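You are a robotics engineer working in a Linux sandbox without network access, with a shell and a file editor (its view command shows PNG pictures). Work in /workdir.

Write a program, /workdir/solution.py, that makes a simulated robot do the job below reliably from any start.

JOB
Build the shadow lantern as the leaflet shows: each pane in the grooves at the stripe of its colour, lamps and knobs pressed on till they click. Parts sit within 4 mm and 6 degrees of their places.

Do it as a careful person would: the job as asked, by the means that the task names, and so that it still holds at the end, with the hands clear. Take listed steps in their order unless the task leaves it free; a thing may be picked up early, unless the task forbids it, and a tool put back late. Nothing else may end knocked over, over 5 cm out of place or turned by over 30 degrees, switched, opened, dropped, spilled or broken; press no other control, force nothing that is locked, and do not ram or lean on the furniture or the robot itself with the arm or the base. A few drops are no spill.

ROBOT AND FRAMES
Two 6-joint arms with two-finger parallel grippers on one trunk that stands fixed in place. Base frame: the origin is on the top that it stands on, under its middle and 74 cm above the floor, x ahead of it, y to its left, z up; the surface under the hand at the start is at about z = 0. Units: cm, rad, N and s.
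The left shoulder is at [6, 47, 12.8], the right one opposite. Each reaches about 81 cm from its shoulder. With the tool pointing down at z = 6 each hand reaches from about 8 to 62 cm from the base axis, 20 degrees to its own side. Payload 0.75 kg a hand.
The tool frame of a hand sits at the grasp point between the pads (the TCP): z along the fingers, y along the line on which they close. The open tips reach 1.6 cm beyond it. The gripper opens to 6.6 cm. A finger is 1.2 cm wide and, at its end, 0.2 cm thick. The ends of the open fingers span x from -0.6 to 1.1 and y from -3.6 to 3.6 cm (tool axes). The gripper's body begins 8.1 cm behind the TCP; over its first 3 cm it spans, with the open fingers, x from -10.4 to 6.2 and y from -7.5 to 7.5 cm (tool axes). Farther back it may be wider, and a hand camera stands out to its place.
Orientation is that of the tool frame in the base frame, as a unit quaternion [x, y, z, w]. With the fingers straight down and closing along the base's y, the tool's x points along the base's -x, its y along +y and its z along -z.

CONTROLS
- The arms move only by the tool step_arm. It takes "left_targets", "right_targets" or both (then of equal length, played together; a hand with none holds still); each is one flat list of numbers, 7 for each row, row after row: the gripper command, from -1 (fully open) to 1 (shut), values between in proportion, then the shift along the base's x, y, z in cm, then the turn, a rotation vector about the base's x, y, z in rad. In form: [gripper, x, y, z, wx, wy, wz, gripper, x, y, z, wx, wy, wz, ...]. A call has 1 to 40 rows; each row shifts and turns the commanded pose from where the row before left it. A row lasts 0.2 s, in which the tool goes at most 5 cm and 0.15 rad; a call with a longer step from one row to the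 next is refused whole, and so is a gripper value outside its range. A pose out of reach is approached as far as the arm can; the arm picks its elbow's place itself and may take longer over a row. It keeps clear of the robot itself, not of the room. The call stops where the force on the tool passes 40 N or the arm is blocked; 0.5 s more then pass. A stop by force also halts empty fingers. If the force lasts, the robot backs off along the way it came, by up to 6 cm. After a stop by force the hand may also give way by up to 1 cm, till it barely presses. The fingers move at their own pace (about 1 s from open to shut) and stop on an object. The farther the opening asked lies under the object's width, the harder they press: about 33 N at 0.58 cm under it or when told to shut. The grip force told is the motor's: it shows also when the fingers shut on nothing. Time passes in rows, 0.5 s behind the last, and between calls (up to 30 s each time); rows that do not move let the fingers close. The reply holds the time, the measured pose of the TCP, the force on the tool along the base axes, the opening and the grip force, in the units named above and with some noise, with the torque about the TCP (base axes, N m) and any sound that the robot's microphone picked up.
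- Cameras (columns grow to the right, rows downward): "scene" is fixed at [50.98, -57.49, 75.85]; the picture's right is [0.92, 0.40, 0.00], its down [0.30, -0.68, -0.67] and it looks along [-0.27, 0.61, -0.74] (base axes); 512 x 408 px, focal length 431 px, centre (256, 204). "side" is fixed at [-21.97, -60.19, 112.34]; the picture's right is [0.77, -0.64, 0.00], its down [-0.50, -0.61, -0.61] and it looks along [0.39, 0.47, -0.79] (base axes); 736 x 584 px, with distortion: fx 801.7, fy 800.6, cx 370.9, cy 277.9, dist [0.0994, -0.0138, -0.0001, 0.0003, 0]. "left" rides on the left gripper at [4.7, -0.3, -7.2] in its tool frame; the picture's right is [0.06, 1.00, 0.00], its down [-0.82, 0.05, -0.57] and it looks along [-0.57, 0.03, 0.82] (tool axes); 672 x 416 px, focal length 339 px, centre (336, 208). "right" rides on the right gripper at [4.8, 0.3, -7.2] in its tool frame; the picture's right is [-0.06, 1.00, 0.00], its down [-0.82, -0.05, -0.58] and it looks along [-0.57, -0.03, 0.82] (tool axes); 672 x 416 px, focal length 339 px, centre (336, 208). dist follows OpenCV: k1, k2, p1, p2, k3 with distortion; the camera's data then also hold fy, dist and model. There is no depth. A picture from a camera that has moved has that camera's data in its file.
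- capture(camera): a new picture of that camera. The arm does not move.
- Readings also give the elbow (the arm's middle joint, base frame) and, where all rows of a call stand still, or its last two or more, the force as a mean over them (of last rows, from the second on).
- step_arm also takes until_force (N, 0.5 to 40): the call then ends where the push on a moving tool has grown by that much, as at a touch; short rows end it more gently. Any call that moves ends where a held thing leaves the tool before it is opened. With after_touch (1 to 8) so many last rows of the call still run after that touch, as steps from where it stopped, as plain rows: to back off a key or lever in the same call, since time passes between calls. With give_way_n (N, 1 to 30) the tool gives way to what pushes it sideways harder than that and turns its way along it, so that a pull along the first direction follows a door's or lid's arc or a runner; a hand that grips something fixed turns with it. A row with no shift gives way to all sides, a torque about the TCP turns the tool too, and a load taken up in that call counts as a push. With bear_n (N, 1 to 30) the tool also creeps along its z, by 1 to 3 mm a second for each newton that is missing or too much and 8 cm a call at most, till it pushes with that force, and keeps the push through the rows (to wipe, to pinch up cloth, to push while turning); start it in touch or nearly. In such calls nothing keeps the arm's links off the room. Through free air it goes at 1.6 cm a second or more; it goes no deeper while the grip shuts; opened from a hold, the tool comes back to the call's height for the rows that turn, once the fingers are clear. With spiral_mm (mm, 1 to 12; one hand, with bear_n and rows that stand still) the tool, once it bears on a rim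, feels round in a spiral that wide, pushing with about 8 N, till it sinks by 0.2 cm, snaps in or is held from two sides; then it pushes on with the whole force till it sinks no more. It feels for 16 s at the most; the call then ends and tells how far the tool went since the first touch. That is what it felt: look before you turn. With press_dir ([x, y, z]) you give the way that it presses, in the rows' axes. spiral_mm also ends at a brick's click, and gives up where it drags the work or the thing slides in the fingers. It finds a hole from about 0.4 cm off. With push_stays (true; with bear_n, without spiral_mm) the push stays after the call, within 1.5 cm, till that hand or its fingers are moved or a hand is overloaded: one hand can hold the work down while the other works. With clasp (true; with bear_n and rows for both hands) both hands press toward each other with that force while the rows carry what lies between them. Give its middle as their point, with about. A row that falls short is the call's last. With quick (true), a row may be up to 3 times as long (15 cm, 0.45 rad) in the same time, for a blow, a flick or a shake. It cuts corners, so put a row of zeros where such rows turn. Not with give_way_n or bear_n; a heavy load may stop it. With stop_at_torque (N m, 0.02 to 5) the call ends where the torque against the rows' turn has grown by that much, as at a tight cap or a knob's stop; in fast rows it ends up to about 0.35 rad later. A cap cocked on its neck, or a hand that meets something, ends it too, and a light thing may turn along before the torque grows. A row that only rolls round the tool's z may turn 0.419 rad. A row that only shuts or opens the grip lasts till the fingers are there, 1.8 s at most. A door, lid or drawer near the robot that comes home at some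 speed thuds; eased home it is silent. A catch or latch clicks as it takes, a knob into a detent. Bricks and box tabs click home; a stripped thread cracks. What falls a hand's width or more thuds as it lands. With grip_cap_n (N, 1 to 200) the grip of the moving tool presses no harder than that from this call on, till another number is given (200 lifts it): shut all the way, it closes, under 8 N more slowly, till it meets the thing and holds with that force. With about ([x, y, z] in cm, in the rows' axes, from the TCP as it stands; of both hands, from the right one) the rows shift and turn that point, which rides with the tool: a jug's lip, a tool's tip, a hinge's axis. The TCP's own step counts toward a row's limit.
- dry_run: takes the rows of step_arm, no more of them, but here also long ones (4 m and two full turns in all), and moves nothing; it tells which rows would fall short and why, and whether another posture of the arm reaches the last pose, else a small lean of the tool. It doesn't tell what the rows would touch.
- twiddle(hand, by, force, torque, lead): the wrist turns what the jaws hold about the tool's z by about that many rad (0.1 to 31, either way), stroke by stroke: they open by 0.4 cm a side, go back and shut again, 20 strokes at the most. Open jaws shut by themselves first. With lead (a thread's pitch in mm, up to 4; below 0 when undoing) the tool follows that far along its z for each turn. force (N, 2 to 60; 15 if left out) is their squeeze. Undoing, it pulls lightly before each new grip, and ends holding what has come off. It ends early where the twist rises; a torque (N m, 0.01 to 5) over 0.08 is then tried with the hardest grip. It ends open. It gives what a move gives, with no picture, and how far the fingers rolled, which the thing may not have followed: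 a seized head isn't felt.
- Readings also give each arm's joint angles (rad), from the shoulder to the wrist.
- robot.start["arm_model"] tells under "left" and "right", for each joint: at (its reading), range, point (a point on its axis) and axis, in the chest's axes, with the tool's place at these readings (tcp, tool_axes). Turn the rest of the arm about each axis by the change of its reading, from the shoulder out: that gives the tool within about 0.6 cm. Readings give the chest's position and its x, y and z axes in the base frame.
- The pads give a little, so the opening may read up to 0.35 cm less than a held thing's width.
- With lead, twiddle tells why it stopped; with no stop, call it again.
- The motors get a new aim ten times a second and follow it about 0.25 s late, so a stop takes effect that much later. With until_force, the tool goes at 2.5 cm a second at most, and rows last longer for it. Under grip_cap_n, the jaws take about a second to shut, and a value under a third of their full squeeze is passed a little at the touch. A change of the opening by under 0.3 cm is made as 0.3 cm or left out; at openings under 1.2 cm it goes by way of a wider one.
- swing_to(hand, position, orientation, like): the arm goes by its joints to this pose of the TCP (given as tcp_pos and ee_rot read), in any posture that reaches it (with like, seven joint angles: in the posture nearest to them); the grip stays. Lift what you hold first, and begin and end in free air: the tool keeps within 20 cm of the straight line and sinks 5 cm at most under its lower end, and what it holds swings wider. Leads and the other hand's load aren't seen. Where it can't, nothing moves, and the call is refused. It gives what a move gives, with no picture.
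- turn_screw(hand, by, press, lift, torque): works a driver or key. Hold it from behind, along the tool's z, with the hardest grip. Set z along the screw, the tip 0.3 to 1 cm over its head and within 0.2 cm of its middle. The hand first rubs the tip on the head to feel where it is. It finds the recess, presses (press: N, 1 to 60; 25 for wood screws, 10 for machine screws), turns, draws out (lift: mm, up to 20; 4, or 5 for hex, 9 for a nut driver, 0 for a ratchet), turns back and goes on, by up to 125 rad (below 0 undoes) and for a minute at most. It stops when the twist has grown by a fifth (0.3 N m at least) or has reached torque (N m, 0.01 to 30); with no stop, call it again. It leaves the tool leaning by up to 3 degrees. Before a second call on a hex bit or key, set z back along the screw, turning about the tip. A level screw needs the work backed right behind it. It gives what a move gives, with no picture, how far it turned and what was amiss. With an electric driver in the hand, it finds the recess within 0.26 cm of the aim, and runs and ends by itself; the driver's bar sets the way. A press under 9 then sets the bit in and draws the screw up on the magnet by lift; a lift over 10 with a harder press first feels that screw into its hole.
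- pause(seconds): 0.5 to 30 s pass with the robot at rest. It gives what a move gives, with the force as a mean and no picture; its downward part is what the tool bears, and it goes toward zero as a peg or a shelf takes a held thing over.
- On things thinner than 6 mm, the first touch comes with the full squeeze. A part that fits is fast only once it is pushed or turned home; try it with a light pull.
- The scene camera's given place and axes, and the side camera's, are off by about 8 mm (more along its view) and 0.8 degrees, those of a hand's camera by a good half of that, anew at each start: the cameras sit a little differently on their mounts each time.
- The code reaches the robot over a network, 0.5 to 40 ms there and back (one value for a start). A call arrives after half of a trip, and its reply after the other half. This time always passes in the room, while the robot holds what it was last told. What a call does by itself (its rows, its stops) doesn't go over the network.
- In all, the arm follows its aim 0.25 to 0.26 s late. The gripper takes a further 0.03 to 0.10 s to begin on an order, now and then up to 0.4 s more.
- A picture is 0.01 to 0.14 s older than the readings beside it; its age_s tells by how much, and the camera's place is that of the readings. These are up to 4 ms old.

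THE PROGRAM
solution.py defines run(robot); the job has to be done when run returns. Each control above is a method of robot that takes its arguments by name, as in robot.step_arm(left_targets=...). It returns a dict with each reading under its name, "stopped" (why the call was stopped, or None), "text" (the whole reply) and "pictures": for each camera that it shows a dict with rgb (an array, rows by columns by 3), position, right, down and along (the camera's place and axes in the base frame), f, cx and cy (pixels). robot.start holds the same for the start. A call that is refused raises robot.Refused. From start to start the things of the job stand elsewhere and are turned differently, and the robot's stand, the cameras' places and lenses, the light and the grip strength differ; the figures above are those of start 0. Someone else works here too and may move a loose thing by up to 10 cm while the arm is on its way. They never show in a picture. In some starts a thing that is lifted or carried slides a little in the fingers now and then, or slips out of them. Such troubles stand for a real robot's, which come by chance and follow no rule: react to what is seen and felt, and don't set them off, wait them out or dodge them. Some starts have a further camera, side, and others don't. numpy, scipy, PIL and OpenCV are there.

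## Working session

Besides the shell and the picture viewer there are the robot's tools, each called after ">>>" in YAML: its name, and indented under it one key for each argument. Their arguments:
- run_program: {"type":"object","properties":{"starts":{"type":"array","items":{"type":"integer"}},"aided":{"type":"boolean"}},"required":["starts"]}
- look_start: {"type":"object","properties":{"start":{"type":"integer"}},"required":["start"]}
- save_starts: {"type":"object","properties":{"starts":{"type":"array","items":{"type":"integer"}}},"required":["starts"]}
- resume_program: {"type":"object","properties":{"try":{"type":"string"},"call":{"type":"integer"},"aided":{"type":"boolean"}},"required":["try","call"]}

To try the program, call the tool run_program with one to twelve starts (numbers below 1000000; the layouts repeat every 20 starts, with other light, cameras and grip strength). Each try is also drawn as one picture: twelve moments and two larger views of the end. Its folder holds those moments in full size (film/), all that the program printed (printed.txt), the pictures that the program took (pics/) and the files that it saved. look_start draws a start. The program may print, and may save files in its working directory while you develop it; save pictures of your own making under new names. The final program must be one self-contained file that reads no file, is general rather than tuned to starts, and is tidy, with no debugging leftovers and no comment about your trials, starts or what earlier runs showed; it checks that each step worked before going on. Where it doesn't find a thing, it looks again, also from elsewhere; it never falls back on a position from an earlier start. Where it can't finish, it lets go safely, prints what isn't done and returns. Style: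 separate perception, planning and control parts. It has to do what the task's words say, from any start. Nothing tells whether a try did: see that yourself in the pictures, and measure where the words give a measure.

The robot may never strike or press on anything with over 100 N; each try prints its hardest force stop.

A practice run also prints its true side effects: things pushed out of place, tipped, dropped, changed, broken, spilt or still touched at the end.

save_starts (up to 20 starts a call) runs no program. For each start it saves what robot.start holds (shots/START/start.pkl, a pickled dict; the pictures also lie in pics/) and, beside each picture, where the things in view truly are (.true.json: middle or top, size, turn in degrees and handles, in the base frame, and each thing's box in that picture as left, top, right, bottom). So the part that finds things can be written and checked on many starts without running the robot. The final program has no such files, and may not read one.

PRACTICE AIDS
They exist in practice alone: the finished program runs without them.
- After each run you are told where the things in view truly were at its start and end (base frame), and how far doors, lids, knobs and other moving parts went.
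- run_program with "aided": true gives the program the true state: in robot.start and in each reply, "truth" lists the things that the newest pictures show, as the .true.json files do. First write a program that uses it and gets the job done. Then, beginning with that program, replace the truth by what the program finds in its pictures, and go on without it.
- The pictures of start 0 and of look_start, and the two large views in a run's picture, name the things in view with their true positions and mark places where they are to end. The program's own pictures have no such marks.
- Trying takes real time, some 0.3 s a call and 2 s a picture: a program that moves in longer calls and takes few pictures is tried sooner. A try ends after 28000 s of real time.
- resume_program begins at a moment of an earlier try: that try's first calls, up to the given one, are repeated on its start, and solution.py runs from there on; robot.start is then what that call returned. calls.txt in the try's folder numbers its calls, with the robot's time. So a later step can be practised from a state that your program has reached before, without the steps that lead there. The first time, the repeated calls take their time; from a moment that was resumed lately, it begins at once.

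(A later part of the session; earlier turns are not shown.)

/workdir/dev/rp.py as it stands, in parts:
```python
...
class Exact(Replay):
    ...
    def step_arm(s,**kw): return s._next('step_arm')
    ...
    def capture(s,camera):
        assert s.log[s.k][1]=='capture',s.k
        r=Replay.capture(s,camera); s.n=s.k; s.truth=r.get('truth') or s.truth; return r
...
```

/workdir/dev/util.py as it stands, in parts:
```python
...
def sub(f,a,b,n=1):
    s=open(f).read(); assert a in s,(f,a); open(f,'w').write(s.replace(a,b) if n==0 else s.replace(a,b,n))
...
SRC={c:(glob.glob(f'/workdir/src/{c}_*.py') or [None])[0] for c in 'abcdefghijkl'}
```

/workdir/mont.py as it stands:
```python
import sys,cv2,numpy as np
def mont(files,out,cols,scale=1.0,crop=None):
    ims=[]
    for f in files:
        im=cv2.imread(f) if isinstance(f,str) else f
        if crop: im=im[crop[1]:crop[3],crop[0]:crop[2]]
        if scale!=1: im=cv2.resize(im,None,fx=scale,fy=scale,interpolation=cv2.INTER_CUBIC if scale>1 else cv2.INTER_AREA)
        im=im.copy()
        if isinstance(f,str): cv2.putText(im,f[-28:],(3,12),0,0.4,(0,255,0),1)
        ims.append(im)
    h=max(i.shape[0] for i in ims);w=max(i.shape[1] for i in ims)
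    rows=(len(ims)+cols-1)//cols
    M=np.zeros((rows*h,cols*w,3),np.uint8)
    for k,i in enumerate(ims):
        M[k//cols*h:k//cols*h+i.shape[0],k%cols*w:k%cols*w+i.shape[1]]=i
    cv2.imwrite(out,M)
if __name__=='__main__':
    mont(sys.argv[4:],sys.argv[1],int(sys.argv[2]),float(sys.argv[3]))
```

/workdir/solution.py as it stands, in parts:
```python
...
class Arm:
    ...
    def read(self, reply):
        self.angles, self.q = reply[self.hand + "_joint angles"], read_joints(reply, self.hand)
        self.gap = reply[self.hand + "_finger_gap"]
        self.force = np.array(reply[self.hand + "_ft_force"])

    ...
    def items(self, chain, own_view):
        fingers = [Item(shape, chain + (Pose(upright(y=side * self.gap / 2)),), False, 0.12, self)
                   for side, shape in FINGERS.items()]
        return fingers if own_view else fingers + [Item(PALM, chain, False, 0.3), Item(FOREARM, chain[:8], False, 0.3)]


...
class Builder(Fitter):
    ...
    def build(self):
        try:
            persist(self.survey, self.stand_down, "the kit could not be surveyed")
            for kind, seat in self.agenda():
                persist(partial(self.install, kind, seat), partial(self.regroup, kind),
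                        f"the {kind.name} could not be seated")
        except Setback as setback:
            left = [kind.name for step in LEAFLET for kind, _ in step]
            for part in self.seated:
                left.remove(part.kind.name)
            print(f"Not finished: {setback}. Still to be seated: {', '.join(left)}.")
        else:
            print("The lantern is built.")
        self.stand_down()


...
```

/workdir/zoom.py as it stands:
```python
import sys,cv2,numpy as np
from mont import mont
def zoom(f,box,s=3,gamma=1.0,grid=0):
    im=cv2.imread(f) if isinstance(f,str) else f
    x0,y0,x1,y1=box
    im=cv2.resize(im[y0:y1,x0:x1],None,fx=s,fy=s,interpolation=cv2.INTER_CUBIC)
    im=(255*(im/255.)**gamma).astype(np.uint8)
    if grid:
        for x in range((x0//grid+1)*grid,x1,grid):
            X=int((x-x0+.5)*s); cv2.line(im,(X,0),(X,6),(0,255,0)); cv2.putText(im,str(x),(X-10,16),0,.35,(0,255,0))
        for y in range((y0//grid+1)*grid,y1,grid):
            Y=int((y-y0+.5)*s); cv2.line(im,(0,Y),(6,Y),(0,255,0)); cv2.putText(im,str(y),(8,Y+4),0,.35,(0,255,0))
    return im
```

>>> run_program:
  starts: [711,831,851,803,806,809,814,818]
  aided: true

```text
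start 711: the program ran to its end; ended at 1442 s after 743 calls; force stops 0; side effects: none; picture: runs/041_start711/film.png
truly, at the start (base frame, cm): lantern base middle [22.1, -0.6, 1.9], turned -98.0 degrees; bamboo spindle middle [36.3, -30.2, 7.2], turned -92.0 degrees; picture drum middle [27.3, -29.9, 3.9], turned -92.0 degrees; vane wheel middle [18.3, -28.7, 1.7], turned -92.0 degrees; lantern post middle [39.4, 29.5, 8.2], turned -92.0 degrees; lantern post middle [39.1, 24.5, 8.2], turned -92.0 degrees; lantern post middle [38.9, 19.5, 8.2], turned -92.0 degrees; lantern post middle [38.7, 14.5, 8.2], turned -92.0 degrees; red lantern pane middle [24.5, -18.4, 6.1], turned -92.0 degrees; yellow lantern pane middle [29.5, -18.5, 6.1], turned -92.0 degrees; red lantern pane middle [34.5, -18.6, 6.1], turned -92.0 degrees; yellow lantern pane middle [39.5, -18.8, 6.1], turned -92.0 degrees; lantern top frame middle [23.8, 18.0, 1.6], turned -92.0 degrees; little lamp middle [17.7, -14.2, 1.8], turned -92.0 degrees; little lamp middle [17.6, -18.7, 1.8], turned -92.0 degrees; gold knob middle [18.4, 31.4, 1.7], turned -92.0 degrees
truly, at the end (base frame, cm): lantern base middle [22.1, -0.6, 1.9], turned -98.0 degrees; bamboo spindle middle [22.1, -0.6, 7.1], turned -46.0 degrees; picture drum middle [22.1, -0.6, 8.5], turned -49.0 degrees; vane wheel middle [22.1, -0.6, 12.5], turned -109.0 degrees; lantern post middle [26.2, -6.1, 8.1], turned 172.0 degrees; lantern post middle [18.0, 4.9, 8.1], turned 172.0 degrees; lantern post middle [27.7, 3.5, 8.1], turned -98.0 degrees; lantern post middle [16.6, -4.8, 8.1], turned -98.0 degrees; red lantern pane middle [26.9, -1.3, 7.8], turned -98.0 degrees; yellow lantern pane middle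 [22.8, 4.3, 7.8], turned -8.0 degrees; red lantern pane middle [17.2, 0.0, 7.8], turned -98.0 degrees; yellow lantern pane middle [21.4, -5.4, 7.8], turned 172.0 degrees; lantern top frame middle [22.1, -0.6, 13.8], turned -98.0 degrees; little lamp middle [22.3, 1.1, 4.2], turned -48.0 degrees; little lamp middle [21.8, -2.3, 4.2], turned -49.0 degrees; gold knob middle [18.0, 4.9, 15.5], turned -110.0 degrees
time 2565.337329864502

start 831: the program ran to its end; ended at 1338 s after 697 calls; force stops 0; side effects: none; picture: runs/041_start831/film.png
truly, at the start (base frame, cm): lantern base middle [22.1, -0.6, 1.9], turned -98.0 degrees; bamboo spindle middle [36.3, -30.2, 7.2], turned -92.0 degrees; picture drum middle [27.3, -30.0, 3.9], turned -92.0 degrees; vane wheel middle [18.3, -28.7, 1.7], turned -92.0 degrees; lantern post middle [39.4, 29.5, 8.2], turned -92.0 degrees; lantern post middle [39.1, 24.5, 8.2], turned -92.0 degrees; lantern post middle [38.9, 19.5, 8.2], turned -92.0 degrees; lantern post middle [38.7, 14.5, 8.2], turned -92.0 degrees; red lantern pane middle [24.5, -18.4, 6.1], turned -92.0 degrees; yellow lantern pane middle [29.5, -18.5, 6.1], turned -92.0 degrees; red lantern pane middle [34.5, -18.6, 6.1], turned -92.0 degrees; yellow lantern pane middle [39.5, -18.8, 6.1], turned -92.0 degrees; lantern top frame middle [23.8, 17.9, 1.6], turned -92.0 degrees; little lamp middle [17.7, -14.2, 1.8], turned -92.0 degrees; little lamp middle [17.6, -18.7, 1.8], turned -92.0 degrees; gold knob middle [18.4, 31.4, 1.7], turned -92.0 degrees
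truly, at the end (base frame, cm): lantern base middle [22.1, -0.6, 1.9], turned -98.0 degrees; bamboo spindle middle [22.1, -0.6, 7.1], turned -46.0 degrees; picture drum middle [22.1, -0.5, 8.5], turned -50.0 degrees; vane wheel middle [22.1, -0.5, 12.5], turned -109.0 degrees; lantern post middle [17.9, 4.9, 8.1], turned 172.0 degrees; lantern post middle [27.7, 3.6, 8.1], turned -98.0 degrees; lantern post middle [16.6, -4.8, 8.1], turned -98.0 degrees; lantern post middle [26.3, -6.1, 8.1], turned -98.0 degrees; red lantern pane middle [27.0, -1.2, 7.8], turned -98.0 degrees; yellow lantern pane middle [22.8, 4.3, 7.8], turned -8.0 degrees; red lantern pane middle [17.3, 0.0, 7.8], turned -98.0 degrees; yellow lantern pane middle [21.5, -5.4, 7.8], turned 172.0 degrees; lantern top frame middle [22.1, -0.6, 13.8], turned -98.0 degrees; little lamp middle [21.9, -2.3, 4.2], turned -49.0 degrees; little lamp middle [22.3, 1.2, 4.2], turned -48.0 degrees; gold knob middle [27.7, 3.6, 15.5], turned -90.0 degrees
time 2417.498897075653

start 851: the program ran to its end; ended at 1348 s after 700 calls; force stops 0; side effects: none; picture: runs/041_start851/film.png
truly, at the start (base frame, cm): lantern base middle [22.1, -0.6, 1.9], turned -98.0 degrees; bamboo spindle middle [36.3, -30.2, 7.2], turned -92.0 degrees; picture drum middle [27.3, -30.0, 3.9], turned -92.0 degrees; vane wheel middle [18.3, -28.7, 1.7], turned -92.0 degrees; lantern post middle [39.4, 29.5, 8.2], turned -92.0 degrees; lantern post middle [39.1, 24.5, 8.2], turned -92.0 degrees; lantern post middle [38.9, 19.5, 8.2], turned -92.0 degrees; lantern post middle [38.7, 14.5, 8.2], turned -92.0 degrees; red lantern pane middle [24.5, -18.4, 6.1], turned -92.0 degrees; yellow lantern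 pane middle [29.5, -18.5, 6.1], turned -92.0 degrees; red lantern pane middle [34.5, -18.6, 6.1], turned -92.0 degrees; yellow lantern pane middle [39.5, -18.8, 6.1], turned -92.0 degrees; lantern top frame middle [23.8, 17.9, 1.6], turned -92.0 degrees; little lamp middle [17.7, -14.2, 1.8], turned -92.0 degrees; little lamp middle [17.6, -18.7, 1.8], turned -92.0 degrees; gold knob middle [18.4, 31.4, 1.7], turned -92.0 degrees
truly, at the end (base frame, cm): lantern base middle [22.1, -0.6, 1.9], turned -98.0 degrees; bamboo spindle middle [22.1, -0.6, 7.1], turned -46.0 degrees; picture drum middle [22.1, -0.6, 8.5], turned -49.0 degrees; vane wheel middle [22.1, -0.6, 12.5], turned -108.0 degrees; lantern post middle [26.3, -6.1, 8.1], turned 172.0 degrees; lantern post middle [17.9, 4.9, 8.1], turned 172.0 degrees; lantern post middle [27.6, 3.6, 8.1], turned -98.0 degrees; lantern post middle [16.5, -4.8, 8.1], turned -98.0 degrees; red lantern pane middle [27.0, -1.3, 7.8], turned -98.0 degrees; yellow lantern pane middle [22.8, 4.3, 7.8], turned -9.0 degrees; red lantern pane middle [17.2, 0.1, 7.8], turned -98.0 degrees; yellow lantern pane middle [21.5, -5.4, 7.8], turned 172.0 degrees; lantern top frame middle [22.1, -0.6, 13.8], turned -8.0 degrees; little lamp middle [21.9, -2.3, 4.2], turned -48.0 degrees; little lamp middle [22.3, 1.1, 4.2], turned -48.0 degrees; gold knob middle [26.2, -6.1, 15.5], turned -110.0 degrees
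time 2434.2657458782196

start 803: the program ran to its end; ended at 1415 s after 743 calls; force stops 0; side effects: none; picture: runs/041_start803/film.png
truly, at the start (base frame, cm): lantern base middle [36.1, -0.7, 1.9], turned 0.0 degrees; bamboo spindle middle [41.7, -31.2, 7.2], turned -91.0 degrees; picture drum middle [32.7, -31.1, 3.9], turned -91.0 degrees; vane wheel middle [23.7, -30.0, 1.7], turned -91.0 degrees; lantern post middle [44.5, 30.0, 8.2], turned -90.0 degrees; lantern post middle [44.5, 25.0, 8.2], turned -90.0 degrees; lantern post middle [44.5, 20.0, 8.2], turned -90.0 degrees; lantern post middle [44.5, 15.0, 8.2], turned -90.0 degrees; red lantern pane middle [29.8, -19.6, 6.1], turned -91.0 degrees; yellow lantern pane middle [34.8, -19.6, 6.1], turned -91.0 degrees; red lantern pane middle [39.8, -19.7, 6.1], turned -91.0 degrees; yellow lantern pane middle [44.8, -19.7, 6.1], turned -91.0 degrees; lantern top frame middle [29.5, 17.8, 1.6], turned -90.0 degrees; little lamp middle [22.9, -15.5, 1.8], turned -91.0 degrees; little lamp middle [22.9, -20.0, 1.8], turned -91.0 degrees; gold knob middle [23.5, 31.0, 1.7], turned -90.0 degrees
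truly, at the end (base frame, cm): lantern base middle [36.1, -0.7, 1.9], turned 0.0 degrees; bamboo spindle middle [36.1, -0.7, 7.1], turned -47.0 degrees; picture drum middle [36.1, -0.7, 8.5], turned -70.0 degrees; vane wheel middle [36.1, -0.8, 12.5], turned -71.0 degrees; lantern post middle [41.0, -5.6, 8.1], turned 179.0 degrees; lantern post middle [31.2, -5.6, 8.1], turned 180.0 degrees; lantern post middle [41.0, 4.1, 8.1], turned 180.0 degrees; lantern post middle [31.2, 4.2, 8.1], turned 180.0 degrees; red lantern pane middle [36.2, 4.2, 7.8], turned 0.0 degrees; yellow lantern pane middle [31.2, -0.7, 7.8], turned -90.0 degrees; red lantern pane middle [36.1, -5.6, 7.8], turned -180.0 degrees; yellow lantern pane middle [41.0, -0.8, 7.8], turned -90.0 degrees; lantern top frame middle [36.1, -0.8, 13.8], turned -90.0 degrees; little lamp middle [37.8, -0.7, 4.2], turned -49.0 degrees; little lamp middle [34.3, -0.7, 4.2], turned -70.0 degrees; gold knob middle [31.2, -5.6, 15.5], turned -131.0 degrees
time 2552.0582542419434

start 806: the program ran to its end; ended at 1328 s after 703 calls; force stops 0; side effects: none; picture: runs/041_start806/film.png
truly, at the start (base frame, cm): lantern base middle [30.9, -5.6, 1.9], turned -178.0 degrees; bamboo spindle middle [42.0, -34.5, 7.2], turned -90.0 degrees; picture drum middle [33.0, -34.5, 3.9], turned -90.0 degrees; vane wheel middle [24.0, -33.5, 1.7], turned -90.0 degrees; lantern post middle [44.5, 25.0, 8.2], turned -90.0 degrees; lantern post middle [44.5, 20.0, 8.2], turned -90.0 degrees; lantern post middle [44.5, 15.0, 8.2], turned -90.0 degrees; lantern post middle [44.5, 10.0, 8.2], turned -90.0 degrees; red lantern pane middle [29.9, -23.0, 6.1], turned -90.0 degrees; yellow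 lantern pane middle [34.9, -23.0, 6.1], turned -90.0 degrees; red lantern pane middle [39.9, -23.0, 6.1], turned -90.0 degrees; yellow lantern pane middle [44.9, -23.0, 6.1], turned -90.0 degrees; lantern top frame middle [29.5, 12.8, 1.6], turned -90.0 degrees; little lamp middle [23.0, -19.0, 1.8], turned -90.0 degrees; little lamp middle [23.0, -23.5, 1.8], turned -90.0 degrees; gold knob middle [23.5, 26.0, 1.7], turned -90.0 degrees
truly, at the end (base frame, cm): lantern base middle [30.8, -5.7, 1.9], turned -179.0 degrees; bamboo spindle middle [30.8, -5.7, 7.1], turned -46.0 degrees; picture drum middle [30.8, -5.7, 8.5], turned -49.0 degrees; vane wheel middle [30.9, -5.7, 12.5], turned -89.0 degrees; lantern post middle [35.8, -10.5, 8.1], turned -179.0 degrees; lantern post middle [35.6, -0.7, 8.1], turned -178.0 degrees; lantern post middle [26.0, -10.7, 8.1], turned -88.0 degrees; lantern post middle [25.8, -0.9, 8.1], turned -89.0 degrees; red lantern pane middle [30.6, -0.8, 7.8], turned -179.0 degrees; yellow lantern pane middle [35.7, -5.6, 7.8], turned -89.0 degrees; red lantern pane middle [31.0, -10.6, 7.8], turned -179.0 degrees; yellow lantern pane middle [25.9, -5.8, 7.8], turned -88.0 degrees; lantern top frame middle [30.8, -5.7, 13.8], turned 1.0 degrees; little lamp middle [29.1, -5.7, 4.2], turned -68.0 degrees; little lamp middle [32.6, -5.7, 4.2], turned -48.0 degrees; gold knob middle [25.8, -0.9, 15.5], turned -69.0 degrees
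time 2402.4666941165924

start 809: the program ran to its end; ended at 1415 s after 724 calls; force stops 0; side effects: none; picture: runs/041_start809/film.png
truly, at the start (base frame, cm): lantern base middle [24.5, -5.0, 1.9], turned -8.0 degrees; bamboo spindle middle [42.0, -34.5, 7.2], turned -90.0 degrees; picture drum middle [33.0, -34.5, 3.9], turned -90.0 degrees; vane wheel middle [24.0, -33.5, 1.7], turned -90.0 degrees; lantern post middle [44.5, 25.0, 8.2], turned -90.0 degrees; lantern post middle [44.5, 20.0, 8.2], turned -90.0 degrees; lantern post middle [44.5, 15.0, 8.2], turned -90.0 degrees; lantern post middle [44.5, 10.0, 8.2], turned -90.0 degrees; red lantern pane middle [29.9, -23.0, 6.1], turned -90.0 degrees; yellow lantern pane middle [34.9, -23.0, 6.1], turned -90.0 degrees; red lantern pane middle [39.9, -23.0, 6.1], turned -90.0 degrees; yellow lantern pane middle [44.9, -23.0, 6.1], turned -90.0 degrees; lantern top frame middle [29.5, 12.8, 1.6], turned -90.0 degrees; little lamp middle [23.0, -19.0, 1.8], turned -90.0 degrees; little lamp middle [23.0, -23.5, 1.8], turned -90.0 degrees; gold knob middle [23.5, 26.0, 1.7], turned -90.0 degrees
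truly, at the end (base frame, cm): lantern base middle [24.5, -5.0, 1.9], turned -8.0 degrees; bamboo spindle middle [24.5, -5.0, 7.1], turned -35.0 degrees; picture drum middle [24.5, -5.0, 8.5], turned -38.0 degrees; vane wheel middle [24.5, -5.0, 12.5], turned 2.0 degrees; lantern post middle [28.7, -10.6, 8.1], turned 172.0 degrees; lantern post middle [19.0, -9.2, 8.1], turned 173.0 degrees; lantern post middle [30.0, -0.8, 8.1], turned -98.0 degrees; lantern post middle [20.3, 0.6, 8.1], turned 172.0 degrees; red lantern pane middle [25.2, -0.1, 7.8], turned 172.0 degrees; yellow lantern pane middle [29.3, -5.8, 7.8], turned -98.0 degrees; red lantern pane middle [23.9, -9.8, 7.8], turned 172.0 degrees; yellow lantern pane middle [19.7, -4.3, 7.8], turned -98.0 degrees; lantern top frame middle [24.5, -5.0, 13.8], turned -8.0 degrees; little lamp middle [22.8, -4.8, 4.2], turned -78.0 degrees; little lamp middle [26.2, -5.3, 4.2], turned -58.0 degrees; gold knob middle [30.0, -0.8, 15.5], turned -118.0 degrees
time 2512.45445561409

start 814: the program ran to its end; ended at 1411 s after 728 calls; force stops 0; side effects: none; picture: runs/041_start814/film.png
truly, at the start (base frame, cm): lantern base middle [25.2, -1.2, 1.9], turned -90.0 degrees; bamboo spindle middle [42.2, -31.1, 7.2], turned -89.0 degrees; picture drum middle [33.2, -31.3, 3.9], turned -89.0 degrees; vane wheel middle [24.2, -30.4, 1.7], turned -89.0 degrees; lantern post middle [44.5, 30.0, 8.2], turned -90.0 degrees; lantern post middle [44.5, 25.0, 8.2], turned -90.0 degrees; lantern post middle [44.5, 20.0, 8.2], turned -90.0 degrees; lantern post middle [44.5, 15.0, 8.2], turned -90.0 degrees; red lantern pane middle [29.9, -19.8, 6.1], turned -89.0 degrees; yellow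 lantern pane middle [34.9, -19.7, 6.1], turned -89.0 degrees; red lantern pane middle [39.9, -19.6, 6.1], turned -89.0 degrees; yellow lantern pane middle [44.9, -19.5, 6.1], turned -89.0 degrees; lantern top frame middle [29.5, 17.8, 1.6], turned -90.0 degrees; little lamp middle [22.9, -15.9, 1.8], turned -89.0 degrees; little lamp middle [23.0, -20.4, 1.8], turned -89.0 degrees; gold knob middle [23.5, 31.0, 1.7], turned -90.0 degrees
truly, at the end (base frame, cm): lantern base middle [25.2, -1.1, 1.9], turned -90.0 degrees; bamboo spindle middle [25.2, -1.1, 7.1], turned -37.0 degrees; picture drum middle [25.2, -1.1, 8.5], turned -58.0 degrees; vane wheel middle [25.2, -1.1, 12.5], turned 1.0 degrees; lantern post middle [20.3, -6.1, 8.1], turned -180.0 degrees; lantern post middle [20.3, 3.8, 8.1], turned -180.0 degrees; lantern post middle [30.1, 3.8, 8.1], turned -90.0 degrees; lantern post middle [30.2, -6.0, 8.1], turned -90.0 degrees; red lantern pane middle [30.1, -1.2, 7.8], turned -90.0 degrees; yellow lantern pane middle [25.3, -6.0, 7.8], turned -180.0 degrees; red lantern pane middle [20.3, -1.2, 7.8], turned -90.0 degrees; yellow lantern pane middle [25.2, 3.8, 7.8], turned -180.0 degrees; lantern top frame middle [25.2, -1.1, 13.8], turned -90.0 degrees; little lamp middle [25.2, -2.9, 4.2], turned -39.0 degrees; gold knob middle [20.3, -6.1, 15.5], turned -120.0 degrees; gold knob middle [30.1, 3.8, 15.5], turned -116.0 degrees
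time 2521.9128251075745

start 818: the program ran to its end; ended at 1398 s after 729 calls; force stops 0; side effects: none; picture: runs/041_start818/film.png
truly, at the start (base frame, cm): lantern base middle [22.9, -5.7, 1.9], turned -95.0 degrees; bamboo spindle middle [36.5, -36.1, 7.2], turned -92.0 degrees; picture drum middle [27.5, -35.8, 3.9], turned -92.0 degrees; vane wheel middle [18.5, -34.5, 1.7], turned -92.0 degrees; lantern post middle [39.5, 25.0, 8.2], turned -90.0 degrees; lantern post middle [39.5, 20.0, 8.2], turned -90.0 degrees; lantern post middle [39.5, 15.0, 8.2], turned -90.0 degrees; lantern post middle [39.5, 10.0, 8.2], turned -90.0 degrees; red lantern pane middle [24.8, -24.2, 6.1], turned -92.0 degrees; yellow lantern pane middle [29.8, -24.4, 6.1], turned -92.0 degrees; red lantern pane middle [34.8, -24.6, 6.1], turned -92.0 degrees; yellow lantern pane middle [39.8, -24.7, 6.1], turned -92.0 degrees; lantern top frame middle [24.5, 12.8, 1.6], turned -90.0 degrees; little lamp middle [18.0, -20.0, 1.8], turned -92.0 degrees; little lamp middle [17.9, -24.5, 1.8], turned -92.0 degrees; gold knob middle [18.5, 26.0, 1.7], turned -90.0 degrees
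truly, at the end (base frame, cm): lantern base middle [22.9, -5.7, 1.9], turned -95.0 degrees; bamboo spindle middle [22.9, -5.7, 7.1], turned -44.0 degrees; picture drum middle [22.9, -5.8, 8.5], turned -47.0 degrees; vane wheel middle [22.9, -5.7, 12.5], turned -8.0 degrees; lantern post middle [27.4, -11.0, 8.1], turned 175.0 degrees; lantern post middle [18.5, -0.4, 8.1], turned 175.0 degrees; lantern post middle [28.2, -1.3, 8.1], turned -95.0 degrees; lantern post middle [17.6, -10.1, 8.1], turned -95.0 degrees; red lantern pane middle [27.8, -6.2, 7.8], turned -95.0 degrees; yellow lantern pane middle [23.4, -0.8, 7.8], turned 175.0 degrees; red lantern pane middle [18.0, -5.3, 7.8], turned -95.0 degrees; yellow lantern pane middle [22.5, -10.6, 7.8], turned 175.0 degrees; lantern top frame middle [22.9, -5.7, 13.8], turned -95.0 degrees; little lamp middle [23.1, -4.0, 4.2], turned -44.0 degrees; little lamp middle [22.7, -7.5, 4.2], turned -47.0 degrees; gold knob middle [18.5, -0.5, 15.5], turned -105.0 degrees
time 2555.539560317993
```

```bash
cd /workdir; cp old/final_a.py solution.py; cat > dev/t16.py <<'EOF'
from util import *
import collections
res=collections.defaultdict(list)
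W={'lamp':1.45,'spindle':1.2,'drum':5.84,'vane wheel':5.62,'post':1.76,'pane':.3,'top frame':2.16,'knob':1.7}
for f in sorted(glob.glob(f'/workdir/runs/{sys.argv[1]}_*/out.txt')):
    t=open(f).read(); print(f.split('/')[-2],[l for l in t.split('\n') if l.startswith(('Setback','Not fin','The lantern','Trace'))])
    for m in re.finditer(r'spring (.*) gap ([\d.]+) \[(.*?)\] \[(.*?)\] \[(.*?)\]',t):
        k=m.group(1).replace('red ','').replace('yellow ',''); v=lambda i:[float(x) for x in m.group(i).split()]
        res[k].append((float(m.group(2)),*v(3),*v(4),*v(5)))
for k,v in res.items():
    a=np.array(v); margin=(a[:,0]-W[k])/2-abs(a[:,4])
    print(f'{k:10s} n={len(a)} share min {a[:,1].min():.2f} |y| mm p50/90/max',(10*np.percentile(abs(a[:,4]),[50,90,100])).round(1),'|dx|',(10*np.percentile(abs(a[:,6]),[50,100])).round(1),'margin mm lowest',(10*np.sort(margin)[:5]).round(1))
EOF
dev/p dev/t16.py 041
```

```text
041_start711 ['The lantern is built.']
041_start803 ['The lantern is built.']
041_start806 ['The lantern is built.']
041_start809 ['The lantern is built.']
041_start814 ['The lantern is built.']
041_start818 ['The lantern is built.']
041_start831 ['The lantern is built.']
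041_start851 ['The lantern is built.']
lamp       n=16 share min 0.67 |y| mm p50/90/max [0.2 0.5 0.6] |dx| [0.4 1. ] margin mm lowest [13.9 14.  14.  14.1 14.2]
spindle    n=8 share min 0.90 |y| mm p50/90/max [0.3 1.  1.2] |dx| [1.9 2.9] margin mm lowest [14.1 14.3 14.8 14.9 14.9]
drum       n=8 share min 0.90 |y| mm p50/90/max [0.4 0.8 1.2] |dx| [1.  2.8] margin mm lowest [2.6 2.9 3.1 3.3 3.4]
vane wheel n=8 share min 0.85 |y| mm p50/90/max [0.7 1.2 1.4] |dx| [1.2 1.8] margin mm lowest [3.5 3.6 3.6 3.7 4.2]
post       n=32 share min 0.77 |y| mm p50/90/max [0.3 0.9 1.4] |dx| [0.8 3.4] margin mm lowest [ 9.9 12.7 12.8 13.4 13.6]
pane       n=32 share min 0.00 |y| mm p50/90/max [0.3 4.1 5. ] |dx| [0.  0.3] margin mm lowest [0.9 1.4 1.7 2.  2.4]
top frame  n=8 share min 0.69 |y| mm p50/90/max [0.2 0.5 0.9] |dx| [0.4 1.9] margin mm lowest [ 6.   6.1  7.3 14.2 14.8]
knob       n=32 share min 0.59 |y| mm p50/90/max [0.3 1.  2. ] |dx| [0.9 3.8] margin mm lowest [13.1 13.9 14.  14.1 14.1]
```

```bash
cd /workdir && cat > dev/peek.py <<'EOF'
def run(robot):
    r = robot.start
    print({k: v for k, v in r.items() if k.startswith("left")})
    print([l for l in r["text"].splitlines() if l.startswith("heard")])
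    robot.capture(camera="left")
    robot.capture(camera="right")
    r = robot.step_arm(left_targets=[1 - 2 * 4.7 / 6.6, 0, 0, 0, 0, 0, 0], grip_cap_n=200)
    print({k: v for k, v in r.items() if k.startswith("left")})
    robot.capture(camera="left")
    robot.capture(camera="right")
EOF
cp dev/peek.py solution.py
```

```text
(no output)
```

>>> resume_program:
  try: "038_start711"
  call: 639

```text
start 711: the program ran to its end; ended at 1299 s after 5 calls; force stops 0; side effects: none; picture: runs/042_start711/film.png
truly, at the start (base frame, cm): lantern base middle [22.1, -0.6, 1.9], turned -98.0 degrees; bamboo spindle middle [36.3, -30.2, 7.2], turned -92.0 degrees; picture drum middle [27.3, -29.9, 3.9], turned -92.0 degrees; vane wheel middle [18.3, -28.7, 1.7], turned -92.0 degrees; lantern post middle [39.4, 29.5, 8.2], turned -92.0 degrees; lantern post middle [39.1, 24.5, 8.2], turned -92.0 degrees; lantern post middle [38.9, 19.5, 8.2], turned -92.0 degrees; lantern post middle [38.7, 14.5, 8.2], turned -92.0 degrees; red lantern pane middle [24.5, -18.4, 6.1], turned -92.0 degrees; yellow lantern pane middle [29.5, -18.5, 6.1], turned -92.0 degrees; red lantern pane middle [34.5, -18.6, 6.1], turned -92.0 degrees; yellow lantern pane middle [39.5, -18.8, 6.1], turned -92.0 degrees; lantern top frame middle [23.8, 18.0, 1.6], turned -92.0 degrees; little lamp middle [17.7, -14.2, 1.8], turned -92.0 degrees; little lamp middle [17.6, -18.7, 1.8], turned -92.0 degrees; gold knob middle [18.4, 31.4, 1.7], turned -92.0 degrees
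truly, at the end (base frame, cm): lantern base middle [22.1, -0.6, 1.9], turned -98.0 degrees; bamboo spindle middle [22.1, -0.6, 7.1], turned -46.0 degrees; picture drum middle [22.1, -0.6, 8.5], turned -49.0 degrees; vane wheel middle [22.1, -0.6, 12.5], turned -109.0 degrees; lantern post middle [26.3, -6.1, 8.1], turned 171.0 degrees; lantern post middle [17.9, 5.0, 8.1], turned 172.0 degrees; lantern post middle [27.7, 3.6, 8.1], turned -98.0 degrees; lantern post middle [16.6, -4.8, 8.1], turned -98.0 degrees; red lantern pane middle [27.0, -1.3, 7.8], turned -98.0 degrees; yellow lantern pane middle [22.8, 4.3, 7.8], turned -8.0 degrees; red lantern pane middle [17.2, 0.1, 7.8], turned -98.0 degrees; yellow lantern pane middle [21.5, -5.4, 7.8], turned 172.0 degrees; lantern top frame middle [22.1, -0.6, 13.8], turned -98.0 degrees; little lamp middle [22.3, 1.2, 4.2], turned -49.0 degrees; little lamp middle [21.9, -2.3, 4.2], turned -49.0 degrees; gold knob middle [18.3, 31.4, 1.7], turned -93.0 degrees
{'left_tcp_pos': [16.31, -4.8, 16.31], 'left_ee_rot': [0.621, 0.782, -0.05, 0.02], 'left_ft_force': [-1.1, 3.4, -2.3], 'left_ft_torque': [-0.01, -0.03, 0.01], 'left_finger_gap': 1.49, 'left_finger_force': 32.5, 'left_joint angles': [1.354, 0.559, 0.0, 0.976, 0.054, 1.513, 0.012], 'left_elbow': [10.5, 26.49, 35.1], "left joints allow a turn about the tool's z of": [2.967, -2.967]}
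[]
{'left_tcp_pos': [16.6, -4.76, 16.33], 'left_ee_rot': [0.619, 0.783, -0.049, 0.021], 'left_ft_force': [0.7, 4.2, -1.5], 'left_mean force': [-0.67, 3.62, -1.96], 'left_ft_torque': [0.02, -0.02, 0.02], 'left_finger_gap': 4.68, 'left_finger_force': 0.0, 'left_joint angles': [1.351, 0.559, 0.0, 0.974, 0.049, 1.513, 0.012], 'left_elbow': [10.59, 26.6, 35.1], "left joints allow a turn about the tool's z of": [2.967, -2.967]}
```

```bash
cd /workdir; cp old/final_a.py solution.py; python3 mont.py v/a.png 2 1 $(ls runs/042_start711/pics/*.png | tail -4); grep -n "was stopped" src/*.py; cat dev/final.py
```

```text
src/i_drive.py:54:            raise Setback(f"the {self.hand} arm was stopped ({reply['stopped']})")
import glob,re,ast,builtins
out=[]
for l in ''.join(open(f).read() for f in sorted(glob.glob('/workdir/src/*.py'))).split('\n'):
    if l.endswith('# DBG'): continue
    m=re.match(r'(\s*).*  # ALT (.*)',l)
    out.append(m.group(1)+m.group(2) if m else l)
s=re.sub(r'\n{4,}','\n\n\n','\n'.join(out))
open('/workdir/solution.py','w').write(s); tree=ast.parse(s); print(len(s.splitlines()),'lines')
g={}; exec(compile(s,'solution.py','exec'),g)
import symtable
def walk(t):
    for y in t.get_symbols():
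        if y.is_global() and y.is_referenced() and y.get_name() not in g and not hasattr(builtins,y.get_name()): print('undefined',y.get_name(),t.get_name())
        if t.get_type()=='function' and y.is_local() and not y.is_referenced() and not y.is_parameter() and y.get_name()!='_' and not any(y.get_name() in [z.get_name() for z in c.get_symbols()] for c in kids(t)): print('unused local',y.get_name(),t.get_name())
    for c in t.get_children(): walk(c)
def kids(t): return [k for c in t.get_children() for k in [c]+kids(c)]
walk(symtable.symtable(s,'s','exec'))
words=re.findall(r'\w+',s)
for n in ast.walk(tree):
    names=[n.name] if isinstance(n,(ast.FunctionDef,ast.ClassDef)) else [x.id for t in n.targets for x in ast.walk(t) if isinstance(x,ast.Name) and x.id.isupper()] if isinstance(n,ast.Assign) else [a.asname or a.name for a in n.names] if isinstance(n,(ast.Import,ast.ImportFrom)) else []
    for x in names:
        if words.count(x)<2 and not x.startswith('__') and x!='run': print('never used',x)
print('long lines',sum(len(l)>120 for l in s.split('\n')))
```

View /workdir/v/a.png

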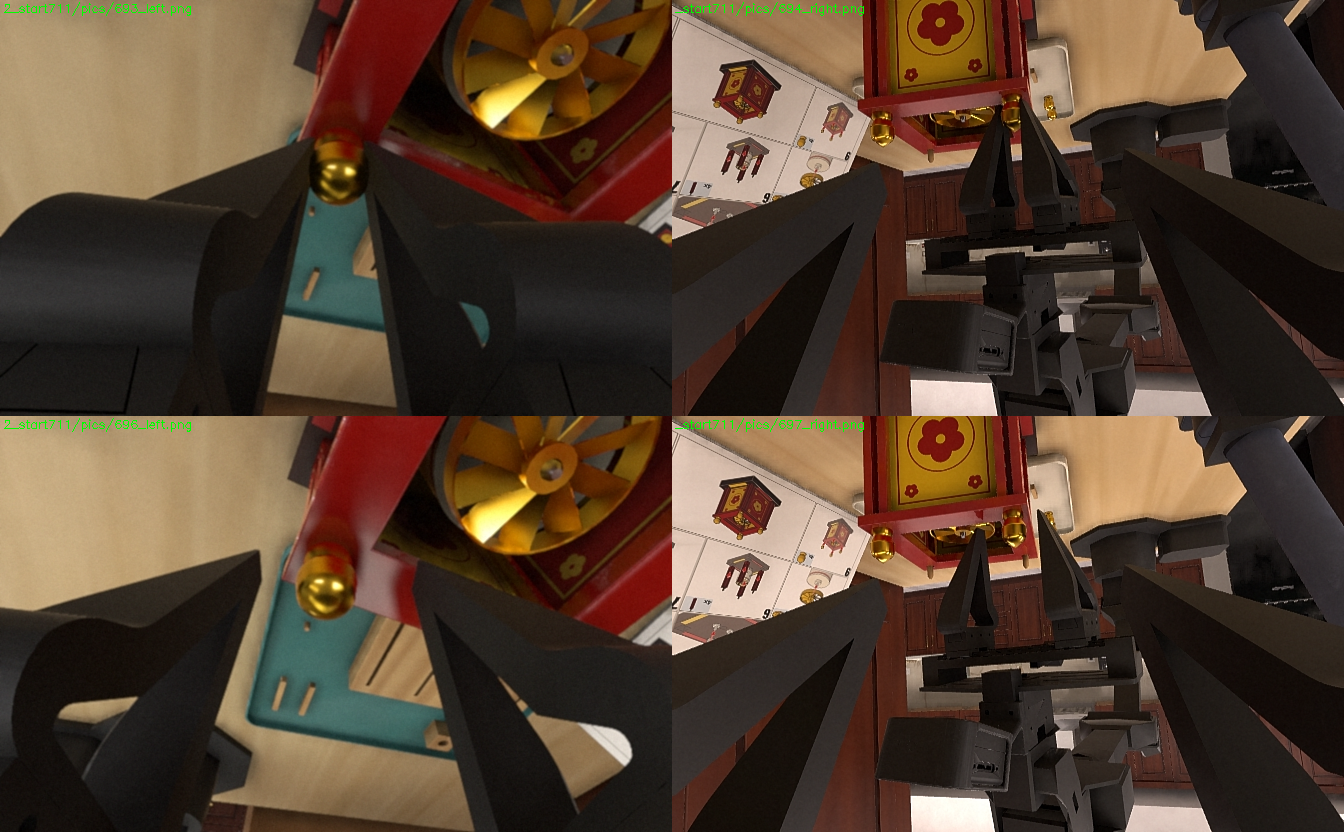

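```bash
cd /workdir && dev/p - <<'EOF'
from util import *
sub(SRC['i'],'''was stopped ({reply['stopped']})")''','''was stopped ({reply['stopped'] or 'out of reach'})")''')
EOF
dev/p dev/final.py; diff old/final_a.py solution.py; cp solution.py old/final_b.py; grep -nE "DBG|open\(|pickle|truth" solution.py
```

```text
2345 lines
undefined x top
undefined y top
undefined side top
undefined k top
undefined ring top
undefined lean top
undefined z top
unused local name genexpr
unused local around turned
unused local inward _detours
unused local side _waypoints
unused local chance _waypoints
unused local scale _waypoints
unused local spaces plans_for
unused local wide plans_for
unused local narrow plans_for
unused local retreat plan_move
unused local level mouth
unused local chain misgiving
unused local cov misgiving
unused local way seek
unused local kinds missing
unused local turn scan
long lines 0
1573a1574,1585
> def widest_release(scene, plan):
>     """How far the fingers may open from the held part without closing in on anything else."""
>     kind, T = plan.part.kind, plan.arm.pose()
>     fixed = Space(scene, plan.arm, [plan.part], alone=True).fixed
> 
>     def room(gap):
>         return min(finger_hull(gap).at(backed(T, way)).distance(fixed, 0.9) for way in (0, 2))
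> 
>     gaps, needed = np.arange(min(OPEN, kind.width + 3), kind.release, -0.3), 0.8 * room(kind.release)
>     return next((gap for gap in gaps if room(gap) > needed > 0), kind.release)
> 
> 
1672c1684
<             raise Setback(f"the {self.hand} arm was stopped ({reply['stopped']})")
---
>             raise Setback(f"the {self.hand} arm was stopped ({reply['stopped'] or 'out of reach'})")
2124a2137
>         """Opens wide: the hand may spring aside once it is free, and a finger that rubs would lift the part."""
2127c2140,2141
<         drive.fingers(plan.part.kind.release)
---
>         drive.fingers(widest_release(self.scene, plan))
> 
2151c2165
<         """Checks with both cameras that the part sits where it should; one that has clicked need not show."""
---
>         """Checks with both cameras that the part sits where it should."""
2154c2168
<         if not plan.clicked and not self.inspect([plan.arm, self.scene.other(plan.arm)], part, sighting):
---
>         if not self.inspect([plan.arm, self.scene.other(plan.arm)], part, sighting):
2156c2170
<         if not plan.fulfilled:
---
>         if not part.sits_right:
```

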